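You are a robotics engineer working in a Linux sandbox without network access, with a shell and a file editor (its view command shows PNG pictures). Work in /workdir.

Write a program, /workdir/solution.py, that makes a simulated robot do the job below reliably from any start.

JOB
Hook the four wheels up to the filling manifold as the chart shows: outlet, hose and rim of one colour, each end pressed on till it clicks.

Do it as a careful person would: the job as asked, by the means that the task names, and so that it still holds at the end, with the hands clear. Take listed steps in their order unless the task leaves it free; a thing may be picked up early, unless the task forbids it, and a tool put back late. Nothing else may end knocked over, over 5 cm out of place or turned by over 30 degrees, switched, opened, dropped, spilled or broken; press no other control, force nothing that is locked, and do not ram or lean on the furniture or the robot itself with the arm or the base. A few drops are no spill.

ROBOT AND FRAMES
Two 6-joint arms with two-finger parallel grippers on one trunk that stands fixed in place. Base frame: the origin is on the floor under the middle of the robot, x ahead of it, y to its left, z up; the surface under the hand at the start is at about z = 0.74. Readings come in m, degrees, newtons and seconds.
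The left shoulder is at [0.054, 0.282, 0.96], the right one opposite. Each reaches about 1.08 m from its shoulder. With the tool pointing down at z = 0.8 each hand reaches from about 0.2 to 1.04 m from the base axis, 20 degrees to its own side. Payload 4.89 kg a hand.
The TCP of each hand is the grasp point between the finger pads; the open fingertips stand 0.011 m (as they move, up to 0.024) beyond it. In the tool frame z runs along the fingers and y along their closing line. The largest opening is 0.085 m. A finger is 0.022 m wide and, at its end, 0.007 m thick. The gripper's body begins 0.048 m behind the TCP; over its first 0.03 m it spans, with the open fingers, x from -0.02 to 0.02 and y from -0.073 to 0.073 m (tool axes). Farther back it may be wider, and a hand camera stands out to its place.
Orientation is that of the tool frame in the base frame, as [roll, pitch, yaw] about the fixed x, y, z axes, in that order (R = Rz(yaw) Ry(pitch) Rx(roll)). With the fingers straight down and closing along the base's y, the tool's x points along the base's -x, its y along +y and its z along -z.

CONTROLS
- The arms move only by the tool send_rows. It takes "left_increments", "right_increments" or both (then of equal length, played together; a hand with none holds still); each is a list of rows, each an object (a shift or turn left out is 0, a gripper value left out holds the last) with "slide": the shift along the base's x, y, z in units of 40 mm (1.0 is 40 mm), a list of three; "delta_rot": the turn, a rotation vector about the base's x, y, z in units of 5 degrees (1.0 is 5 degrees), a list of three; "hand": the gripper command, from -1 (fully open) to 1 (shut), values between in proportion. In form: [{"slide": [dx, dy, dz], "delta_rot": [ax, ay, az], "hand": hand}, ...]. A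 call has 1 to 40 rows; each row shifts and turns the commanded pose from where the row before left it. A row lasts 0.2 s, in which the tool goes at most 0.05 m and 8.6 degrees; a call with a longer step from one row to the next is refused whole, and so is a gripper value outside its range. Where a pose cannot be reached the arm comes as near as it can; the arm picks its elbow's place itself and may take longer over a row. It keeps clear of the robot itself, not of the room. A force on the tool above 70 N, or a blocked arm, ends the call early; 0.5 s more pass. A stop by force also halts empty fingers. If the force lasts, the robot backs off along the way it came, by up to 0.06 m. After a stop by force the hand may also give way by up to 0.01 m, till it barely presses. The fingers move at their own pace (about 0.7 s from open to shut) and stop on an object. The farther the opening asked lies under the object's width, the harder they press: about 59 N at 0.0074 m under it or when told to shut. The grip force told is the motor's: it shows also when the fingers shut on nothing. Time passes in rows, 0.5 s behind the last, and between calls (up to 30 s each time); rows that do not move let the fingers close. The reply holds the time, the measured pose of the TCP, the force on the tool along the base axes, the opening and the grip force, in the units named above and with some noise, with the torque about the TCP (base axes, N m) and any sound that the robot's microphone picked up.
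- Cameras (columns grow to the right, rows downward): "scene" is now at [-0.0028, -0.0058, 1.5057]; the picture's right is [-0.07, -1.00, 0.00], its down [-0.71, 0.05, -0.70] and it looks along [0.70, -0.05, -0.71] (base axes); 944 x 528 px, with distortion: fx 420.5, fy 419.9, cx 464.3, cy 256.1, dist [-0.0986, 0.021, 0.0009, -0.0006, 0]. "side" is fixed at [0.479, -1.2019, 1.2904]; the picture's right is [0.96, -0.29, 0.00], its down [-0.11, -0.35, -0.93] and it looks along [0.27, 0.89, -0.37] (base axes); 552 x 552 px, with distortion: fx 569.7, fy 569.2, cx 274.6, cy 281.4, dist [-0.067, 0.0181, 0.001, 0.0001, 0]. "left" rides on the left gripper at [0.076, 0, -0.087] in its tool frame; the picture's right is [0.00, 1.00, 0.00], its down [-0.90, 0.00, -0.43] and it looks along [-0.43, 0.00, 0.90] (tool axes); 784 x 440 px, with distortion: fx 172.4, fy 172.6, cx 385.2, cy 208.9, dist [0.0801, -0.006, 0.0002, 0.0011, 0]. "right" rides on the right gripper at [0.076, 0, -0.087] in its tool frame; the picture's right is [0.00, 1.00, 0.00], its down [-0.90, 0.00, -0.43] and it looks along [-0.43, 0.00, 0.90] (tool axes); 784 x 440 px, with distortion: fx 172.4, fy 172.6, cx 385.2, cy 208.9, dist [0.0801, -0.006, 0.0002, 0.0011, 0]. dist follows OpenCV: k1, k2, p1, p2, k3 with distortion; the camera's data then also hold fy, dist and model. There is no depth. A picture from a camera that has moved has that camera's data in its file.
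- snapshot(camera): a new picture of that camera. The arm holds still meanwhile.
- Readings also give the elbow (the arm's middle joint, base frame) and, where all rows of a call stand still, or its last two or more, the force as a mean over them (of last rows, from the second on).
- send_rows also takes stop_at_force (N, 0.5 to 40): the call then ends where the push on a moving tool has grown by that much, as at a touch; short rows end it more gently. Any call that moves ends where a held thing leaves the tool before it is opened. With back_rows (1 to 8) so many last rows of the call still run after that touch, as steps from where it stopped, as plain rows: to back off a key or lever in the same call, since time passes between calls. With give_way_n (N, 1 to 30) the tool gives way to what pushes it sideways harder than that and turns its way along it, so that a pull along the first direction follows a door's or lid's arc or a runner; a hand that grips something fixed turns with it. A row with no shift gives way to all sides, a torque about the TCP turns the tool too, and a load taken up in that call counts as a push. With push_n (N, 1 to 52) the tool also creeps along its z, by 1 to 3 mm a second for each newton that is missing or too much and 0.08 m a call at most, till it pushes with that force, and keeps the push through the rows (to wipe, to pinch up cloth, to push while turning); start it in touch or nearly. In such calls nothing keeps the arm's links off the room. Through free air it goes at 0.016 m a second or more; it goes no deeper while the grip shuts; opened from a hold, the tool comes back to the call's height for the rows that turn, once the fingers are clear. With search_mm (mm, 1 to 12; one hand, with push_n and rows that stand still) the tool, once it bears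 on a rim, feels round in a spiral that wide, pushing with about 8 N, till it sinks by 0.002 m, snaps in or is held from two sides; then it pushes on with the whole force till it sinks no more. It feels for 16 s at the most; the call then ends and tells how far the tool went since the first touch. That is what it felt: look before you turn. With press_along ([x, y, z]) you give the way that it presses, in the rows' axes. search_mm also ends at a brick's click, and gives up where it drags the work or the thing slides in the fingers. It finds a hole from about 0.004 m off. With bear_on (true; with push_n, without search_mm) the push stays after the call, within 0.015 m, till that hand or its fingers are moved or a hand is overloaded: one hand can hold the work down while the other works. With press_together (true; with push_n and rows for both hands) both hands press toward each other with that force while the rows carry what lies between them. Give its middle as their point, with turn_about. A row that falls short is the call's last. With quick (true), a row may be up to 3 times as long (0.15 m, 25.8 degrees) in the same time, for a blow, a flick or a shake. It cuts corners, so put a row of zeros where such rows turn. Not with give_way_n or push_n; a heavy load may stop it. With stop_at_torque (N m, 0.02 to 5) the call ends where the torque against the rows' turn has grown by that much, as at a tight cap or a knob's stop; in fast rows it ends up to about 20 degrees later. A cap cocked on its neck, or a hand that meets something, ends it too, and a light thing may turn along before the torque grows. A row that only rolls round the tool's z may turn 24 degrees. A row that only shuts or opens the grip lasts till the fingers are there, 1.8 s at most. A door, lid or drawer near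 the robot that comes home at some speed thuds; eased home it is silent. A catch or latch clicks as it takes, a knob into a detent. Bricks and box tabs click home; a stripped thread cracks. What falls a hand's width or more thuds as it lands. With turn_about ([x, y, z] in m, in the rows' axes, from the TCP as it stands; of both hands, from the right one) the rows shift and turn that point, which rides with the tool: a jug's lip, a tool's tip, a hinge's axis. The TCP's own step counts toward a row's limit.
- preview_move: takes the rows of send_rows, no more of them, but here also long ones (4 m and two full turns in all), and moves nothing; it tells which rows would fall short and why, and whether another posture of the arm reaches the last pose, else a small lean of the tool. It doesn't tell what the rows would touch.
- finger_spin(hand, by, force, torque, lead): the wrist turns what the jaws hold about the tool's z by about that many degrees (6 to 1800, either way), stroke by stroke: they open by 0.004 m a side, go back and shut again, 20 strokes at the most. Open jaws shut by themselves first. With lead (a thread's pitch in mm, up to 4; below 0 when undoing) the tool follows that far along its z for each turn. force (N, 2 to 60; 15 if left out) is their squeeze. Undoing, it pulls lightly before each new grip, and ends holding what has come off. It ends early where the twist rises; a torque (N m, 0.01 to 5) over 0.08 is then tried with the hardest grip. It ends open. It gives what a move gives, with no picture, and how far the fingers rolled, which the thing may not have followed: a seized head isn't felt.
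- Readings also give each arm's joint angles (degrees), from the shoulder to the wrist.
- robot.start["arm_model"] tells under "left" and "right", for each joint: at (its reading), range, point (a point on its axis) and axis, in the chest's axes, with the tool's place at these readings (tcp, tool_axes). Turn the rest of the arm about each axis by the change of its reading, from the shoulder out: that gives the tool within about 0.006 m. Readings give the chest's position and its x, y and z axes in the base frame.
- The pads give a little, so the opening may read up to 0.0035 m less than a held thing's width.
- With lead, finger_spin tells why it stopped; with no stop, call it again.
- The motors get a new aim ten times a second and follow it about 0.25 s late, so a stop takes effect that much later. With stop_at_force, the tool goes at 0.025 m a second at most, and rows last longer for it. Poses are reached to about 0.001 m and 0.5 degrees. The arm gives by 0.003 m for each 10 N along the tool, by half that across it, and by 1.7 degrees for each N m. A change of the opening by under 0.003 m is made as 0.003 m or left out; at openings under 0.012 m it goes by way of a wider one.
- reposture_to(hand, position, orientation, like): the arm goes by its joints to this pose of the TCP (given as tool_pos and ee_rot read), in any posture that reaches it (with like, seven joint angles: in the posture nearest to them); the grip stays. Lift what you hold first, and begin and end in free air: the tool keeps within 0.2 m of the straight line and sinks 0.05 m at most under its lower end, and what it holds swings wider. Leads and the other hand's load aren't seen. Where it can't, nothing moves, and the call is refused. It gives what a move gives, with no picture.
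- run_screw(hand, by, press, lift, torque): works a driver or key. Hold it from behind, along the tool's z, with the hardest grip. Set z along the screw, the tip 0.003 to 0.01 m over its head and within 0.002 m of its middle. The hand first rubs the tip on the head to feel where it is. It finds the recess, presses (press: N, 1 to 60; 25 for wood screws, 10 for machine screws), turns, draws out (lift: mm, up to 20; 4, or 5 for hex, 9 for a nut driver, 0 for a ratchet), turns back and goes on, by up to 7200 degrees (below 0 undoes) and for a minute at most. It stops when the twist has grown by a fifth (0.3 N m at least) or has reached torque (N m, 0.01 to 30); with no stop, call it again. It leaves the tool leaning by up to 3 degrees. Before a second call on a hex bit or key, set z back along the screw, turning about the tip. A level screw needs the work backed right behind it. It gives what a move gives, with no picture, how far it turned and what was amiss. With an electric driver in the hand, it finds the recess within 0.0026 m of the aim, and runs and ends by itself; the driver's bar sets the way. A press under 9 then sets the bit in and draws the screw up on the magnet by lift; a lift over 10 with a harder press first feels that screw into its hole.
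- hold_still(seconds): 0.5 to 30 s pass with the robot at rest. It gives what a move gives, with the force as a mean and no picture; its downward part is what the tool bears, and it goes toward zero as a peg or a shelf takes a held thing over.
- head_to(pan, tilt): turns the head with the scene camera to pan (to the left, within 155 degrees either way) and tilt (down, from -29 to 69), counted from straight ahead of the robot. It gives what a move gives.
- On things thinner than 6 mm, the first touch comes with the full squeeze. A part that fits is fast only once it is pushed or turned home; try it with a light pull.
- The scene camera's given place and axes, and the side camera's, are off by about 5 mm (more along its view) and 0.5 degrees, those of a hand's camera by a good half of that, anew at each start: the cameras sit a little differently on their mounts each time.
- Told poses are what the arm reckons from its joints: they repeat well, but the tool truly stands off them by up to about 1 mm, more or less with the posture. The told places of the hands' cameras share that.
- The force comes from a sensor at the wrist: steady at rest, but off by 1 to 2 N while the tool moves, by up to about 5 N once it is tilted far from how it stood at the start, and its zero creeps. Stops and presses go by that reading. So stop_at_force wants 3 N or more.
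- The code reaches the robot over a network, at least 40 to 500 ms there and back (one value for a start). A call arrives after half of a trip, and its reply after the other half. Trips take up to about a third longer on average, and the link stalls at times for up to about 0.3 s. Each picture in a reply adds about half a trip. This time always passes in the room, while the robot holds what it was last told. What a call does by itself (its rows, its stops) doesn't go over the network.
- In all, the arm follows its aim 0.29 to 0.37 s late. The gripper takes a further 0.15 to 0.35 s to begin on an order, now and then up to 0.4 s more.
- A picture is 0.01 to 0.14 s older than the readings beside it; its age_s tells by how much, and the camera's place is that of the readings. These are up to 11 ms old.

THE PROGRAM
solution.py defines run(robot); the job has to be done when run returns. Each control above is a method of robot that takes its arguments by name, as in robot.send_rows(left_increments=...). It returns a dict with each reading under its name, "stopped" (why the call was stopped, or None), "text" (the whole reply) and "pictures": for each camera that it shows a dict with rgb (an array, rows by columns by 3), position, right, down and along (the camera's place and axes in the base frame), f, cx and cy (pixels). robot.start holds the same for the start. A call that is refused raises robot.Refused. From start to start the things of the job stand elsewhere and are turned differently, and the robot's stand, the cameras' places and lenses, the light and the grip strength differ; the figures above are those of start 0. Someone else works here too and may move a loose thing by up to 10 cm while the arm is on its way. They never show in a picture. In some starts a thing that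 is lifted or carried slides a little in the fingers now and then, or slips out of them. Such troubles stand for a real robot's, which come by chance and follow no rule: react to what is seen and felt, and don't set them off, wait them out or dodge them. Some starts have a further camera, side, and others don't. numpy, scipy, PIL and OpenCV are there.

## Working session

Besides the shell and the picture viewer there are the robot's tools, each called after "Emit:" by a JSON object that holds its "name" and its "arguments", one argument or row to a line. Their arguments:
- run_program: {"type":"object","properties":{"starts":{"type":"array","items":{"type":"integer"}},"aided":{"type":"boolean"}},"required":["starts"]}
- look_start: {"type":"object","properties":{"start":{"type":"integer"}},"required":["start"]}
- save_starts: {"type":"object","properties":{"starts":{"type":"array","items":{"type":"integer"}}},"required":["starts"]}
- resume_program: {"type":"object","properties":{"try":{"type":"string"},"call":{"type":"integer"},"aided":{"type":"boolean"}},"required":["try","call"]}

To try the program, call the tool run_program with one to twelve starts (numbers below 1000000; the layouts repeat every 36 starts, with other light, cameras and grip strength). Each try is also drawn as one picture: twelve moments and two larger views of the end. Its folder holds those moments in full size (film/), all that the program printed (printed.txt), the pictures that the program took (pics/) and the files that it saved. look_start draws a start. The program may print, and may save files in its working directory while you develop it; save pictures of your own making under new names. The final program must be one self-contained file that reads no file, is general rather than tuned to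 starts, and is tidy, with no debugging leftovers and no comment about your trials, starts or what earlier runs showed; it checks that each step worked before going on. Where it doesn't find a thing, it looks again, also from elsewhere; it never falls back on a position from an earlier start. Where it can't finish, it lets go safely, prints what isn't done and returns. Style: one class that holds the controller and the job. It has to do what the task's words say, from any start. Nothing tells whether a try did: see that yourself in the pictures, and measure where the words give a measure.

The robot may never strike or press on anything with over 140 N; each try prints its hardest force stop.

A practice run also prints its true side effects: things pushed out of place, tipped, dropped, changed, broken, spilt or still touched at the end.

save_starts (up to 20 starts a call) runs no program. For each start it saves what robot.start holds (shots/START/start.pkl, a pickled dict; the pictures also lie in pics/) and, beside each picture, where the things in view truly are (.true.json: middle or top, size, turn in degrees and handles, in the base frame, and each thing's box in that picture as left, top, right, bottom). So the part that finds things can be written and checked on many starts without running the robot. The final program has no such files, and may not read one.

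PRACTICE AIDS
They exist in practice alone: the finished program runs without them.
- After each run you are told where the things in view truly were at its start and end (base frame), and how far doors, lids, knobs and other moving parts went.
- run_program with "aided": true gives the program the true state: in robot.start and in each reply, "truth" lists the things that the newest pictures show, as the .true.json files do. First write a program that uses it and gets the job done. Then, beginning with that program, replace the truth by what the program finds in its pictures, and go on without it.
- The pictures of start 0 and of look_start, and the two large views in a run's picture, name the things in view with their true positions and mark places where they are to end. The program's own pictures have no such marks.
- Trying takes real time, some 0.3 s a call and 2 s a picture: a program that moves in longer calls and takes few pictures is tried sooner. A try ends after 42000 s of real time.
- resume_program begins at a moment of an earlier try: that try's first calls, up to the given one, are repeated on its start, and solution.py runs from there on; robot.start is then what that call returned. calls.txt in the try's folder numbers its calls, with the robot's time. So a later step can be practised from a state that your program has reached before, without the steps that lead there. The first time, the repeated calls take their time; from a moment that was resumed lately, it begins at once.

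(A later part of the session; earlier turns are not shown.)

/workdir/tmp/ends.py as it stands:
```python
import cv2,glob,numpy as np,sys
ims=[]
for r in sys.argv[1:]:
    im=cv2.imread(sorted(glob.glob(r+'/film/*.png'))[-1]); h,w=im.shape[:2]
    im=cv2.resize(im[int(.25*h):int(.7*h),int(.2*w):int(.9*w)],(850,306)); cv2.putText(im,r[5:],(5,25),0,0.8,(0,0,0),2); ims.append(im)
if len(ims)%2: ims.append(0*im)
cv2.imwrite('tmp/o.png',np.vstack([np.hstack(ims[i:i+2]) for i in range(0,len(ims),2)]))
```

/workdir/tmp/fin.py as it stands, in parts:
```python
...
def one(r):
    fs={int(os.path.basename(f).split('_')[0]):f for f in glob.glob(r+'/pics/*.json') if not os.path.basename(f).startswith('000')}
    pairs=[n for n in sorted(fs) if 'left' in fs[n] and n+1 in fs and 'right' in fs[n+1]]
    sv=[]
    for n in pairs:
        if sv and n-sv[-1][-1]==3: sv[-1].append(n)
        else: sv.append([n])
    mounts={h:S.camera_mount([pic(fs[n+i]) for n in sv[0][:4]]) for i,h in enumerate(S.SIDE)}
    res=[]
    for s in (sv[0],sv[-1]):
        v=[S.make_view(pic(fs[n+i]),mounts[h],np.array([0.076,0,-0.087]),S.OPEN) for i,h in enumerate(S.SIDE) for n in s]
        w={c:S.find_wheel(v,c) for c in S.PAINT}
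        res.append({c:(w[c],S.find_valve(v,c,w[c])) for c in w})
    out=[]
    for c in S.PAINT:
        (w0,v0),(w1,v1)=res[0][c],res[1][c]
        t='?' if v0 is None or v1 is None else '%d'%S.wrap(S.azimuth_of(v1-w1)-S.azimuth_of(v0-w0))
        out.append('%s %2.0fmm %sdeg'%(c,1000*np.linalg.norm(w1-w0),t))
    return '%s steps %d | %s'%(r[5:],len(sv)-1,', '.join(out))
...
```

Emit:
{"name": "run_program", "arguments": {
  "starts": [445,481,413,414,415,416,417,418,419,420,421,422]
}}

```text
start 445: the program ran to its end; ended at 1213 s after 354 calls; force stops 0; side effects: none; picture: runs/050_start445/film.png
truly, at the start (base frame, m): red filling hose middle [0.678, 0.12, 0.744]; red hose plug middle [0.692, 0.369, 0.749], turned -176.0 degrees; red valve chuck middle [0.668, -0.121, 0.749], turned -179.0 degrees; green filling hose middle [0.693, -0.153, 0.744]; green hose plug middle [0.693, 0.096, 0.749], turned -173.0 degrees; green valve chuck middle [0.694, -0.394, 0.749], turned -176.0 degrees; yellow filling hose middle [0.76, 0.266, 0.745]; yellow hose plug middle [0.784, 0.443, 0.749], turned 179.0 degrees; yellow valve chuck middle [0.735, 0.097, 0.749], turned -179.0 degrees; blue filling hose middle [0.734, -0.18, 0.745]; blue hose plug middle [0.726, -0.002, 0.749], turned -169.0 degrees; blue valve chuck middle [0.737, -0.352, 0.749], turned -173.0 degrees; red-rimmed wheel middle [0.843, 0.268, 0.78], turned -90.0 degrees; green-rimmed wheel middle [0.855, -0.265, 0.779], turned -90.0 degrees
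truly, at the end (base frame, m): red filling hose middle [0.829, 0.15, 0.944]; red hose plug middle [0.8, 0.075, 0.822], turned 55.0 degrees; red valve chuck middle [0.806, 0.267, 0.83], turned 91.0 degrees; green filling hose middle [0.814, -0.167, 0.95]; green hose plug middle [0.8, -0.075, 0.822], turned -11.0 degrees; green valve chuck middle [0.821, -0.265, 0.83], turned -100.0 degrees; yellow filling hose middle [0.857, 0.044, 0.917]; yellow hose plug middle [0.801, 0.025, 0.822], turned 44.0 degrees; yellow valve chuck middle [0.907, 0.096, 0.83], turned 81.0 degrees; blue filling hose middle [0.854, -0.062, 0.92]; blue hose plug middle [0.8, -0.025, 0.822], turned -110.0 degrees; blue valve chuck middle [0.91, -0.096, 0.83], turned -26.0 degrees

start 481: the program ran to its end; ended at 1168 s after 371 calls; force stops 0; side effects: none; picture: runs/050_start481/film.png
truly, at the start (base frame, m): red filling hose middle [0.678, 0.12, 0.744]; red hose plug middle [0.692, 0.369, 0.749], turned -176.0 degrees; red valve chuck middle [0.668, -0.121, 0.749], turned -179.0 degrees; green filling hose middle [0.693, -0.153, 0.744]; green hose plug middle [0.693, 0.096, 0.749], turned -173.0 degrees; green valve chuck middle [0.694, -0.394, 0.749], turned -176.0 degrees; yellow filling hose middle [0.76, 0.266, 0.745]; yellow hose plug middle [0.784, 0.443, 0.749], turned 179.0 degrees; yellow valve chuck middle [0.735, 0.097, 0.749], turned -179.0 degrees; blue filling hose middle [0.734, -0.18, 0.745]; blue hose plug middle [0.726, -0.002, 0.749], turned -169.0 degrees; blue valve chuck middle [0.737, -0.352, 0.749], turned -173.0 degrees; green-rimmed wheel middle [0.855, -0.265, 0.779], turned -90.0 degrees; blue-rimmed wheel middle [0.95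, -0.098, 0.779], turned -90.0 degrees; red-rimmed wheel middle [0.843, 0.268, 0.78], turned -90.0 degrees
truly, at the end (base frame, m): red filling hose middle [0.825, 0.151, 0.944]; red hose plug middle [0.8, 0.075, 0.822], turned 55.0 degrees; red valve chuck middle [0.802, 0.269, 0.83], turned 91.0 degrees; green filling hose middle [0.807, -0.168, 0.95]; green hose plug middle [0.8, -0.075, 0.822], turned -11.0 degrees; green valve chuck middle [0.807, -0.269, 0.83], turned -90.0 degrees; yellow filling hose middle [0.852, 0.049, 0.918]; yellow hose plug middle [0.8, 0.025, 0.822], turned 46.0 degrees; yellow valve chuck middle [0.9, 0.097, 0.831], turned 81.0 degrees; blue filling hose middle [0.856, -0.067, 0.919]; blue hose plug middle [0.8, -0.025, 0.822], turned -110.0 degrees; blue valve chuck middle [0.916, -0.098, 0.83], turned -33.0 degrees

start 413: the program ran to its end; ended at 1172 s after 381 calls; force stops 0; side effects: none; picture: runs/050_start413/film.png
truly, at the start (base frame, m): red filling hose middle [0.663, 0.175, 0.744]; red hose plug middle [0.69, 0.423, 0.749], turned -179.0 degrees; red valve chuck middle [0.64, -0.065, 0.749], turned 178.0 degrees; green filling hose middle [0.686, 0.028, 0.744]; green hose plug middle [0.699, 0.277, 0.749], turned -176.0 degrees; green valve chuck middle [0.674, -0.213, 0.749], turned -179.0 degrees; yellow filling hose middle [0.745, 0.311, 0.745]; yellow hose plug middle [0.756, 0.489, 0.749], turned -177.0 degrees; yellow valve chuck middle [0.73, 0.14, 0.749], turned 180.0 degrees; blue filling hose middle [0.726, -0.111, 0.745]; blue hose plug middle [0.719, 0.068, 0.749], turned -169.0 degrees; blue valve chuck middle [0.729, -0.282, 0.749], turned -173.0 degrees;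 green-rimmed wheel middle [0.855, -0.215, 0.779], turned -90.0 degrees; red-rimmed wheel middle [0.862, 0.318, 0.779], turned -88.0 degrees
truly, at the end (base frame, m): red filling hose middle [0.831, 0.198, 0.946]; red hose plug middle [0.8, 0.125, 0.822], turned 55.0 degrees; red valve chuck middle [0.827, 0.316, 0.83], turned 81.0 degrees; green filling hose middle [0.814, -0.114, 0.95]; green hose plug middle [0.801, -0.025, 0.822], turned 0.0 degrees; green valve chuck middle [0.818, -0.216, 0.83], turned -70.0 degrees; yellow filling hose middle [0.853, 0.092, 0.913]; yellow hose plug middle [0.8, 0.075, 0.822], turned -100.0 degrees; yellow valve chuck middle [0.91, 0.148, 0.83], turned 118.0 degrees; blue filling hose middle [0.844, -0.006, 0.921]; blue hose plug middle [0.8, 0.025, 0.822], turned -119.0 degrees; blue valve chuck middle [0.891, -0.029, 0.83], turned -47.0 degrees

start 414: the program ran to its end; ended at 1461 s after 435 calls; force stops 0; side effects: none; picture: runs/050_start414/film.png
truly, at the start (base frame, m): red filling hose middle [0.658, 0.105, 0.744]; red hose plug middle [0.677, 0.353, 0.749], turned -177.0 degrees; red valve chuck middle [0.642, -0.136, 0.749], turned 179.0 degrees; green filling hose middle [0.685, -0.147, 0.744]; green hose plug middle [0.675, 0.102, 0.749], turned -171.0 degrees; green valve chuck middle [0.695, -0.388, 0.749], turned -174.0 degrees; yellow filling hose middle [0.774, 0.229, 0.745]; yellow hose plug middle [0.821, 0.402, 0.749], turned 165.0 degrees; yellow valve chuck middle [0.727, 0.064, 0.749], turned 169.0 degrees; blue filling hose middle [0.744, -0.264, 0.745]; blue hose plug middle [0.728, -0.086, 0.749], turned -166.0 degrees; blue valve chuck middle [0.756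, -0.435, 0.749], turned -170.0 degrees; green-rimmed wheel middle [0.855, -0.315, 0.779], turned -90.0 degrees
truly, at the end (base frame, m): red filling hose middle [0.84, 0.101, 0.94]; red hose plug middle [0.8, 0.025, 0.822], turned 55.0 degrees; red valve chuck middle [0.812, 0.221, 0.83], turned 101.0 degrees; green filling hose middle [0.813, -0.213, 0.95]; green hose plug middle [0.8, -0.125, 0.822], turned 0.0 degrees; green valve chuck middle [0.82, -0.315, 0.83], turned -80.0 degrees; yellow filling hose middle [0.851, -0.01, 0.917]; yellow hose plug middle [0.799, -0.025, 0.822], turned 61.0 degrees; yellow valve chuck middle [0.9, 0.04, 0.83], turned 81.0 degrees; blue filling hose middle [0.863, -0.098, 0.917]; blue hose plug middle [0.801, -0.075, 0.822], turned -89.0 degrees; blue valve chuck middle [0.916, -0.148, 0.83], turned -80.0 degrees

start 415: the program ran to its end; ended at 1097 s after 356 calls; force stops 0; side effects: none; picture: runs/050_start415/film.png
truly, at the start (base frame, m): red filling hose middle [0.63, 0.077, 0.744]; red hose plug middle [0.631, 0.326, 0.749], turned -173.0 degrees; red valve chuck middle [0.632, -0.165, 0.749], turned -176.0 degrees; green filling hose middle [0.681, -0.102, 0.744]; green hose plug middle [0.686, 0.147, 0.749], turned -174.0 degrees; green valve chuck middle [0.677, -0.343, 0.749], turned -177.0 degrees; yellow filling hose middle [0.706, 0.228, 0.745]; yellow hose plug middle [0.686, 0.406, 0.749], turned -167.0 degrees; yellow valve chuck middle [0.721, 0.057, 0.749], turned -170.0 degrees; blue filling hose middle [0.74, -0.248, 0.745]; blue hose plug middle [0.729, -0.07, 0.749], turned -168.0 degrees; blue valve chuck middle [0.747, -0.42, 0.749], turned -172.0 degrees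; red-rimmed wheel middle [0.855, 0.265, 0.779], turned -90.0 degrees
truly, at the end (base frame, m): red filling hose middle [0.837, 0.148, 0.943]; red hose plug middle [0.8, 0.075, 0.822], turned 55.0 degrees; red valve chuck middle [0.819, 0.265, 0.83], turned 91.0 degrees; green filling hose middle [0.806, -0.166, 0.95]; green hose plug middle [0.8, -0.075, 0.822], turned -1.0 degrees; green valve chuck middle [0.804, -0.271, 0.83], turned -80.0 degrees; yellow filling hose middle [0.854, 0.041, 0.913]; yellow hose plug middle [0.8, 0.025, 0.822], turned -100.0 degrees; yellow valve chuck middle [0.913, 0.098, 0.83], turned 90.0 degrees; blue filling hose middle [0.844, -0.061, 0.921]; blue hose plug middle [0.8, -0.025, 0.822], turned -100.0 degrees; blue valve chuck middle [0.893, -0.086, 0.83], turned -38.0 degrees

start 416: the program ran to its end; ended at 1768 s after 499 calls; force stops 0; side effects: none; picture: runs/050_start416/film.png
truly, at the start (base frame, m): red filling hose middle [0.668, 0.107, 0.751]; red hose plug middle [0.663, 0.356, 0.749], turned 180.0 degrees; red valve chuck middle [0.664, -0.133, 0.749], turned 2.0 degrees; green filling hose middle [0.651, -0.123, 0.746]; green hose plug middle [0.668, 0.125, 0.749], turned -92.0 degrees; green valve chuck middle [0.629, -0.363, 0.749], turned -177.0 degrees; yellow filling hose middle [0.763, 0.274, 0.745]; yellow hose plug middle [0.795, 0.45, 0.749], turned 177.0 degrees; yellow valve chuck middle [0.728, 0.106, 0.749], turned 173.0 degrees; blue filling hose middle [0.698, -0.196, 0.745]; blue hose plug middle [0.725, -0.019, 0.749], turned 180.0 degrees; blue valve chuck middle [0.668, -0.365, 0.749], turned 176.0 degrees; green-rimmed wheel middle [0.862, -0.272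, 0.779], turned -87.0 degrees; blue-rimmed wheel middle [0.957, -0.085, 0.779], turned -87.0 degrees; red-rimmed wheel middle [0.866, 0.272, 0.779], turned -86.0 degrees
truly, at the end (base frame, m): red filling hose middle [0.739, 0.18, 0.873]; red hose plug middle [0.8, 0.075, 0.822], turned 103.0 degrees; red valve chuck middle [0.829, 0.271, 0.83], turned 125.0 degrees; green filling hose middle [0.782, -0.175, 0.945]; green hose plug middle [0.8, -0.075, 0.822], turned 23.0 degrees; green valve chuck middle [0.814, -0.269, 0.83], turned 100.0 degrees; yellow filling hose middle [0.849, 0.045, 0.914]; yellow hose plug middle [0.8, 0.025, 0.822], turned -101.0 degrees; yellow valve chuck middle [0.915, 0.098, 0.83], turned -145.0 degrees; blue filling hose middle [0.861, -0.063, 0.919]; blue hose plug middle [0.8, -0.025, 0.822], turned -110.0 degrees; blue valve chuck middle [0.923, -0.088, 0.83], turned -78.0 degrees

start 417: the program ran to its end; ended at 1288 s after 410 calls; force stops 0; side effects: none; picture: runs/050_start417/film.png
truly, at the start (base frame, m): red filling hose middle [0.626, 0.089, 0.744]; red hose plug middle [0.626, 0.338, 0.749], turned -173.0 degrees; red valve chuck middle [0.63, -0.152, 0.749], turned -176.0 degrees; green filling hose middle [0.689, 0.004, 0.744]; green hose plug middle [0.691, 0.253, 0.749], turned -173.0 degrees; green valve chuck middle [0.688, -0.237, 0.749], turned -177.0 degrees; yellow filling hose middle [0.754, 0.263, 0.745]; yellow hose plug middle [0.759, 0.441, 0.749], turned -175.0 degrees; yellow valve chuck middle [0.745, 0.091, 0.749], turned -178.0 degrees; blue filling hose middle [0.754, -0.232, 0.745]; blue hose plug middle [0.745, -0.053, 0.749], turned -169.0 degrees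; blue valve chuck middle [0.758, -0.403, 0.749], turned -172.0 degrees; red-rimmed wheel middle [0.864, 0.316, 0.779], turned -90.0 degrees; yellow-rimmed wheel middle [0.942, 0.135, 0.779], turned -87.0 degrees
truly, at the end (base frame, m): red filling hose middle [0.84, 0.194, 0.939]; red hose plug middle [0.8, 0.125, 0.822], turned 0.0 degrees; red valve chuck middle [0.818, 0.319, 0.831], turned 81.0 degrees; green filling hose middle [0.804, -0.12, 0.951]; green hose plug middle [0.8, -0.025, 0.822], turned -57.0 degrees; green valve chuck middle [0.806, -0.224, 0.83], turned -70.0 degrees; yellow filling hose middle [0.844, 0.088, 0.914]; yellow hose plug middle [0.8, 0.075, 0.822], turned -110.0 degrees; yellow valve chuck middle [0.907, 0.134, 0.83], turned -175.0 degrees; blue filling hose middle [0.856, -0.017, 0.919]; blue hose plug middle [0.8, 0.025, 0.822], turned -100.0 degrees; blue valve chuck middle [0.914, -0.048, 0.83], turned -69.0 degrees

start 418: the program ran to its end; ended at 1611 s after 477 calls; force stops 0; side effects: none; picture: runs/050_start418/film.png
truly, at the start (base frame, m): red filling hose middle [0.666, 0.159, 0.744]; red hose plug middle [0.681, 0.407, 0.749], turned -176.0 degrees; red valve chuck middle [0.654, -0.082, 0.749], turned -180.0 degrees; green filling hose middle [0.697, -0.164, 0.744]; green hose plug middle [0.699, 0.085, 0.749], turned -173.0 degrees; green valve chuck middle [0.696, -0.405, 0.749], turned -177.0 degrees; yellow filling hose middle [0.739, 0.24, 0.745]; yellow hose plug middle [0.729, 0.419, 0.749], turned -170.0 degrees; yellow valve chuck middle [0.744, 0.068, 0.749], turned -174.0 degrees; blue filling hose middle [0.763, -0.278, 0.745]; blue hose plug middle [0.716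, -0.106, 0.749], turned -158.0 degrees; blue valve chuck middle [0.811, -0.443, 0.749], turned -147.0 degrees; red-rimmed wheel middle [0.855, 0.265, 0.779], turned -90.0 degrees
truly, at the end (base frame, m): red filling hose middle [0.851, 0.145, 0.936]; red hose plug middle [0.801, 0.075, 0.822], turned 45.0 degrees; red valve chuck middle [0.816, 0.262, 0.831], turned 90.0 degrees; green filling hose middle [0.806, -0.168, 0.948]; green hose plug middle [0.8, -0.075, 0.822], turned 80.0 degrees; green valve chuck middle [0.796, -0.277, 0.83], turned -160.0 degrees; yellow filling hose middle [0.855, 0.066, 0.917]; yellow hose plug middle [0.8, 0.025, 0.822], turned 70.0 degrees; yellow valve chuck middle [0.916, 0.085, 0.831], turned 43.0 degrees; blue filling hose middle [0.855, -0.049, 0.915]; blue hose plug middle [0.8, -0.025, 0.822], turned 97.0 degrees; blue valve chuck middle [0.906, -0.104, 0.83], turned -134.0 degrees

start 419: the program ran to its end; ended at 1051 s after 360 calls; force stops 0; side effects: none; picture: runs/050_start419/film.png
truly, at the start (base frame, m): red filling hose middle [0.677, 0.123, 0.744]; red hose plug middle [0.679, 0.372, 0.749], turned -173.0 degrees; red valve chuck middle [0.679, -0.118, 0.749], turned -177.0 degrees; green filling hose middle [0.73, -0.008, 0.744]; green hose plug middle [0.76, 0.239, 0.749], turned -180.0 degrees; green valve chuck middle [0.701, -0.248, 0.749], turned 177.0 degrees; yellow filling hose middle [0.794, 0.339, 0.745]; yellow hose plug middle [0.792, 0.517, 0.749], turned -173.0 degrees; yellow valve chuck middle [0.792, 0.167, 0.749], turned -176.0 degrees; blue filling hose middle [0.778, -0.092, 0.745]; blue hose plug middle [0.782, 0.087, 0.749], turned -173.0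 degrees; blue valve chuck middle [0.77, -0.264, 0.749], turned -177.0 degrees; green-rimmed wheel middle [0.92, -0.168, 0.779], turned -89.0 degrees; red-rimmed wheel middle [0.893, 0.367, 0.779], turned -90.0 degrees
truly, at the end (base frame, m): red filling hose middle [0.878, 0.251, 0.945]; red hose plug middle [0.85, 0.175, 0.822], turned 55.0 degrees; red valve chuck middle [0.858, 0.368, 0.83], turned 91.0 degrees; green filling hose middle [0.87, -0.066, 0.95]; green hose plug middle [0.85, 0.025, 0.822], turned -11.0 degrees; green valve chuck middle [0.886, -0.169, 0.83], turned -80.0 degrees; yellow filling hose middle [0.896, 0.132, 0.913]; yellow hose plug middle [0.85, 0.125, 0.822], turned -101.0 degrees; yellow valve chuck middle [0.952, 0.183, 0.83], turned 101.0 degrees; blue filling hose middle [0.908, 0.034, 0.919]; blue hose plug middle [0.85, 0.075, 0.822], turned -100.0 degrees; blue valve chuck middle [0.966, 0.002, 0.83], turned -88.0 degrees

start 420: the program ran to its end; ended at 1577 s after 446 calls; force stops 0; side effects: none; picture: runs/050_start420/film.png
truly, at the start (base frame, m): red filling hose middle [0.759, 0.185, 0.768]; red hose plug middle [0.675, 0.404, 0.749], turned -171.0 degrees; red valve chuck middle [0.94, 0.054, 0.791], turned 72.0 degrees; green filling hose middle [0.649, -0.134, 0.744]; green hose plug middle [0.692, 0.108, 0.749], turned 171.0 degrees; green valve chuck middle [0.645, -0.373, 0.749], turned -179.0 degrees; yellow filling hose middle [0.715, 0.203, 0.745]; yellow hose plug middle [0.705, 0.382, 0.749], turned -170.0 degrees; yellow valve chuck middle [0.72, 0.032, 0.749], turned -174.0 degrees; blue filling hose middle [0.734, -0.272, 0.745]; blue hose plug middle [0.728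, -0.093, 0.749], turned -170.0 degrees; blue valve chuck middle [0.736, -0.443, 0.749], turned -173.0 degrees; red-rimmed wheel middle [0.855, 0.265, 0.779], turned -90.0 degrees
truly, at the end (base frame, m): red filling hose middle [0.784, 0.149, 0.945]; red hose plug middle [0.8, 0.075, 0.822], turned -134.0 degrees; red valve chuck middle [0.816, 0.263, 0.83], turned -118.0 degrees; green filling hose middle [0.813, -0.167, 0.951]; green hose plug middle [0.8, -0.075, 0.822], turned -46.0 degrees; green valve chuck middle [0.819, -0.265, 0.83], turned -80.0 degrees; yellow filling hose middle [0.834, 0.04, 0.915]; yellow hose plug middle [0.8, 0.025, 0.822], turned -110.0 degrees; yellow valve chuck middle [0.891, 0.086, 0.83], turned -155.0 degrees; blue filling hose middle [0.85, -0.063, 0.92]; blue hose plug middle [0.8, -0.025, 0.822], turned -70.0 degrees; blue valve chuck middle [0.902, -0.094, 0.83], turned 0.0 degrees

start 421: the program ran to its end; ended at 1367 s after 423 calls; force stops 0; side effects: none; picture: runs/050_start421/film.png
truly, at the start (base frame, m): red filling hose middle [0.633, 0.043, 0.744]; red hose plug middle [0.632, 0.292, 0.749], turned -173.0 degrees; red valve chuck middle [0.636, -0.199, 0.749], turned -176.0 degrees; green filling hose middle [0.689, -0.126, 0.744]; green hose plug middle [0.683, 0.123, 0.749], turned -172.0 degrees; green valve chuck middle [0.695, -0.367, 0.749], turned -175.0 degrees; yellow filling hose middle [0.727, 0.238, 0.745]; yellow hose plug middle [0.732, 0.417, 0.749], turned -174.0 degrees; yellow valve chuck middle [0.719, 0.066, 0.749], turned -178.0 degrees; blue filling hose middle [0.752, -0.263, 0.745]; blue hose plug middle [0.712, -0.088, 0.749], turned -163.0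 degrees; blue valve chuck middle [0.787, -0.431, 0.749], turned -151.0 degrees; green-rimmed wheel middle [0.832, -0.269, 0.78], turned -92.0 degrees; red-rimmed wheel middle [0.836, 0.273, 0.779], turned -88.0 degrees
truly, at the end (base frame, m): red filling hose middle [0.831, 0.159, 0.944]; red hose plug middle [0.8, 0.075, 0.822], turned -30.0 degrees; red valve chuck middle [0.799, 0.271, 0.83], turned 92.0 degrees; green filling hose middle [0.802, -0.166, 0.95]; green hose plug middle [0.8, -0.075, 0.822], turned 0.0 degrees; green valve chuck middle [0.796, -0.269, 0.83], turned -79.0 degrees; yellow filling hose middle [0.855, 0.074, 0.917]; yellow hose plug middle [0.8, 0.025, 0.822], turned 70.0 degrees; yellow valve chuck middle [0.914, 0.093, 0.83], turned 45.0 degrees; blue filling hose middle [0.838, -0.06, 0.913]; blue hose plug middle [0.8, -0.025, 0.822], turned 110.0 degrees; blue valve chuck middle [0.908, -0.099, 0.83], turned 145.0 degrees

start 422: the program ran to its end; ended at 1713 s after 466 calls; force stops 0; side effects: none; picture: runs/050_start422/film.png
truly, at the start (base frame, m): red filling hose middle [0.674, -0.016, 0.744]; red hose plug middle [0.652, 0.232, 0.749], turned -179.0 degrees; red valve chuck middle [0.71, -0.256, 0.749], turned -175.0 degrees; green filling hose middle [0.911, -0.316, 0.746]; green hose plug middle [1.127, -0.428, 0.749], turned 55.0 degrees; green valve chuck middle [0.678, -0.294, 0.75], turned -170.0 degrees; yellow filling hose middle [0.745, 0.176, 0.745]; yellow hose plug middle [0.762, 0.354, 0.749], turned -178.0 degrees; yellow valve chuck middle [0.726, 0.006, 0.749], turned 178.0 degrees; blue filling hose middle [0.751, -0.267, 0.745]; blue hose plug middle [0.747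, -0.088, 0.749], turned -176.0 degrees; blue valve chuck middle [0.748, -0.439, 0.749], turned -177.0 degrees; green-rimmed wheel middle [0.868, -0.367, 0.779], turned -90.0 degrees; red-rimmed wheel middle [0.855, 0.165, 0.779], turned -90.0 degrees
truly, at the end (base frame, m): red filling hose middle [0.793, 0.038, 0.937]; red hose plug middle [0.8, -0.025, 0.822], turned -61.0 degrees; red valve chuck middle [0.82, 0.165, 0.83], turned -154.0 degrees; green filling hose middle [0.841, -0.279, 0.942]; green hose plug middle [0.8, -0.175, 0.822], turned -114.0 degrees; green valve chuck middle [0.831, -0.365, 0.831], turned 90.0 degrees; yellow filling hose middle [0.867, -0.029, 0.916]; yellow hose plug middle [0.8, -0.075, 0.822], turned 49.0 degrees; yellow valve chuck middle [0.927, -0.016, 0.83], turned 55.0 degrees; blue filling hose middle [0.887, -0.176, 0.86]; blue hose plug middle [0.801, -0.125, 0.822], turned 125.0 degrees; blue valve chuck middle [0.916, -0.198, 0.83], turned -60.0 degrees
```

```bash
cd /workdir; cat runs/050_*/printed.txt | wc -c; cmp solution.py runs/050_start422/solution.py && echo same; sed -i 's/n-sv\[-1\]\[-1\]==3/n-sv[-1][-1]<=5/' tmp/fin.py; PYTHONDONTWRITEBYTECODE=1 python3 tmp/fin.py runs/050_*; python3 tmp/ends.py runs/050_*
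```

```text
0
same
050_start413 steps 9 | red  3mm -2deg, yellow  9mm -5deg, green  3mm 3deg, blue 10mm 4deg
050_start414 steps 10 | red 11mm -4deg, yellow  1mm 0deg, green  2mm 0deg, blue  0mm -1deg
050_start415 steps 9 | red  3mm -3deg, yellow  6mm -5deg, green  4mm 2deg, blue  1mm 0deg
050_start416 steps 13 | red  4mm -5deg, yellow  2mm -2deg, green 17mm 6deg, blue  2mm -1deg
050_start417 steps 10 | red 14mm -9deg, yellow  3mm 0deg, green 13mm 4deg, blue  5mm 4deg
050_start418 steps 12 | red  6mm 2deg, yellow  1mm 1deg, green 11mm 1deg, blue 13mm -1deg
050_start419 steps 8 | red  2mm -3deg, yellow  2mm 0deg, green  1mm 0deg, blue  2mm -1deg
050_start420 steps 11 | red  5mm 1deg, yellow  1mm 0deg, green  2mm 1deg, blue 13mm 0deg
050_start421 steps 11 | red  6mm 0deg, yellow  3mm -2deg, green  5mm 3deg, blue 14mm -8deg
050_start422 steps 11 | red  1mm -1deg, yellow  1mm -1deg, green  4mm 0deg, blue  2mm -1deg
050_start445 steps 11 | red  5mm -1deg, yellow  1mm 1deg, green  1mm 1deg, blue  9mm 7deg
050_start481 steps 8 | red  8mm -2deg, yellow  8mm 3deg, green 16mm 3deg, blue  1mm 0deg
```

View /workdir/tmp/o.png

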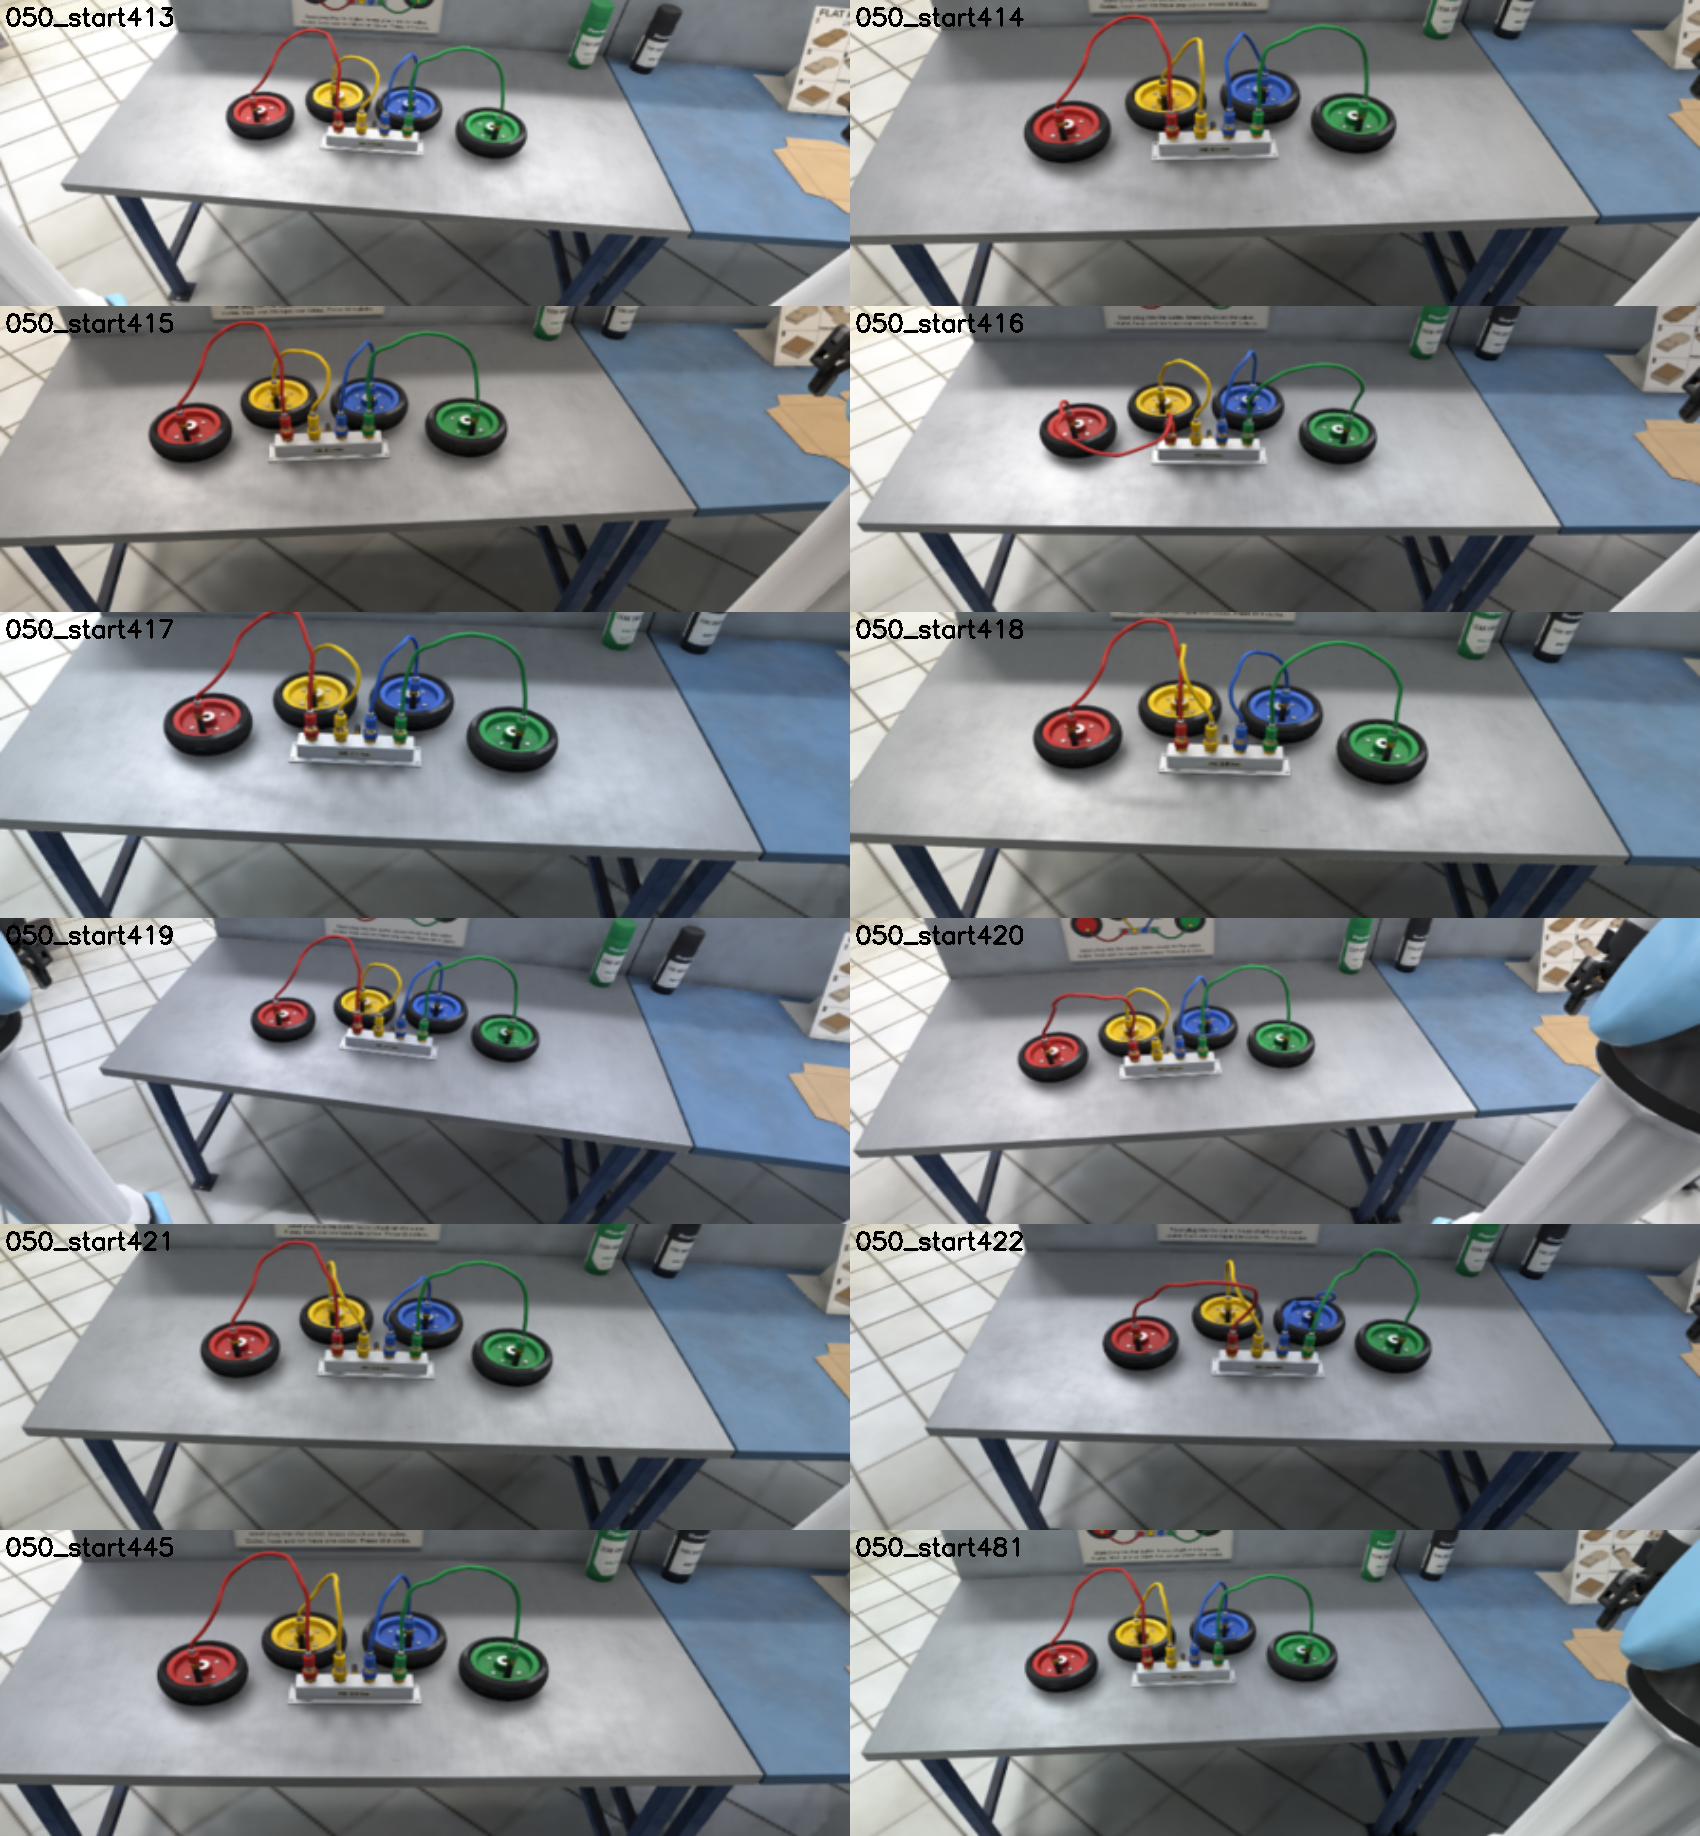

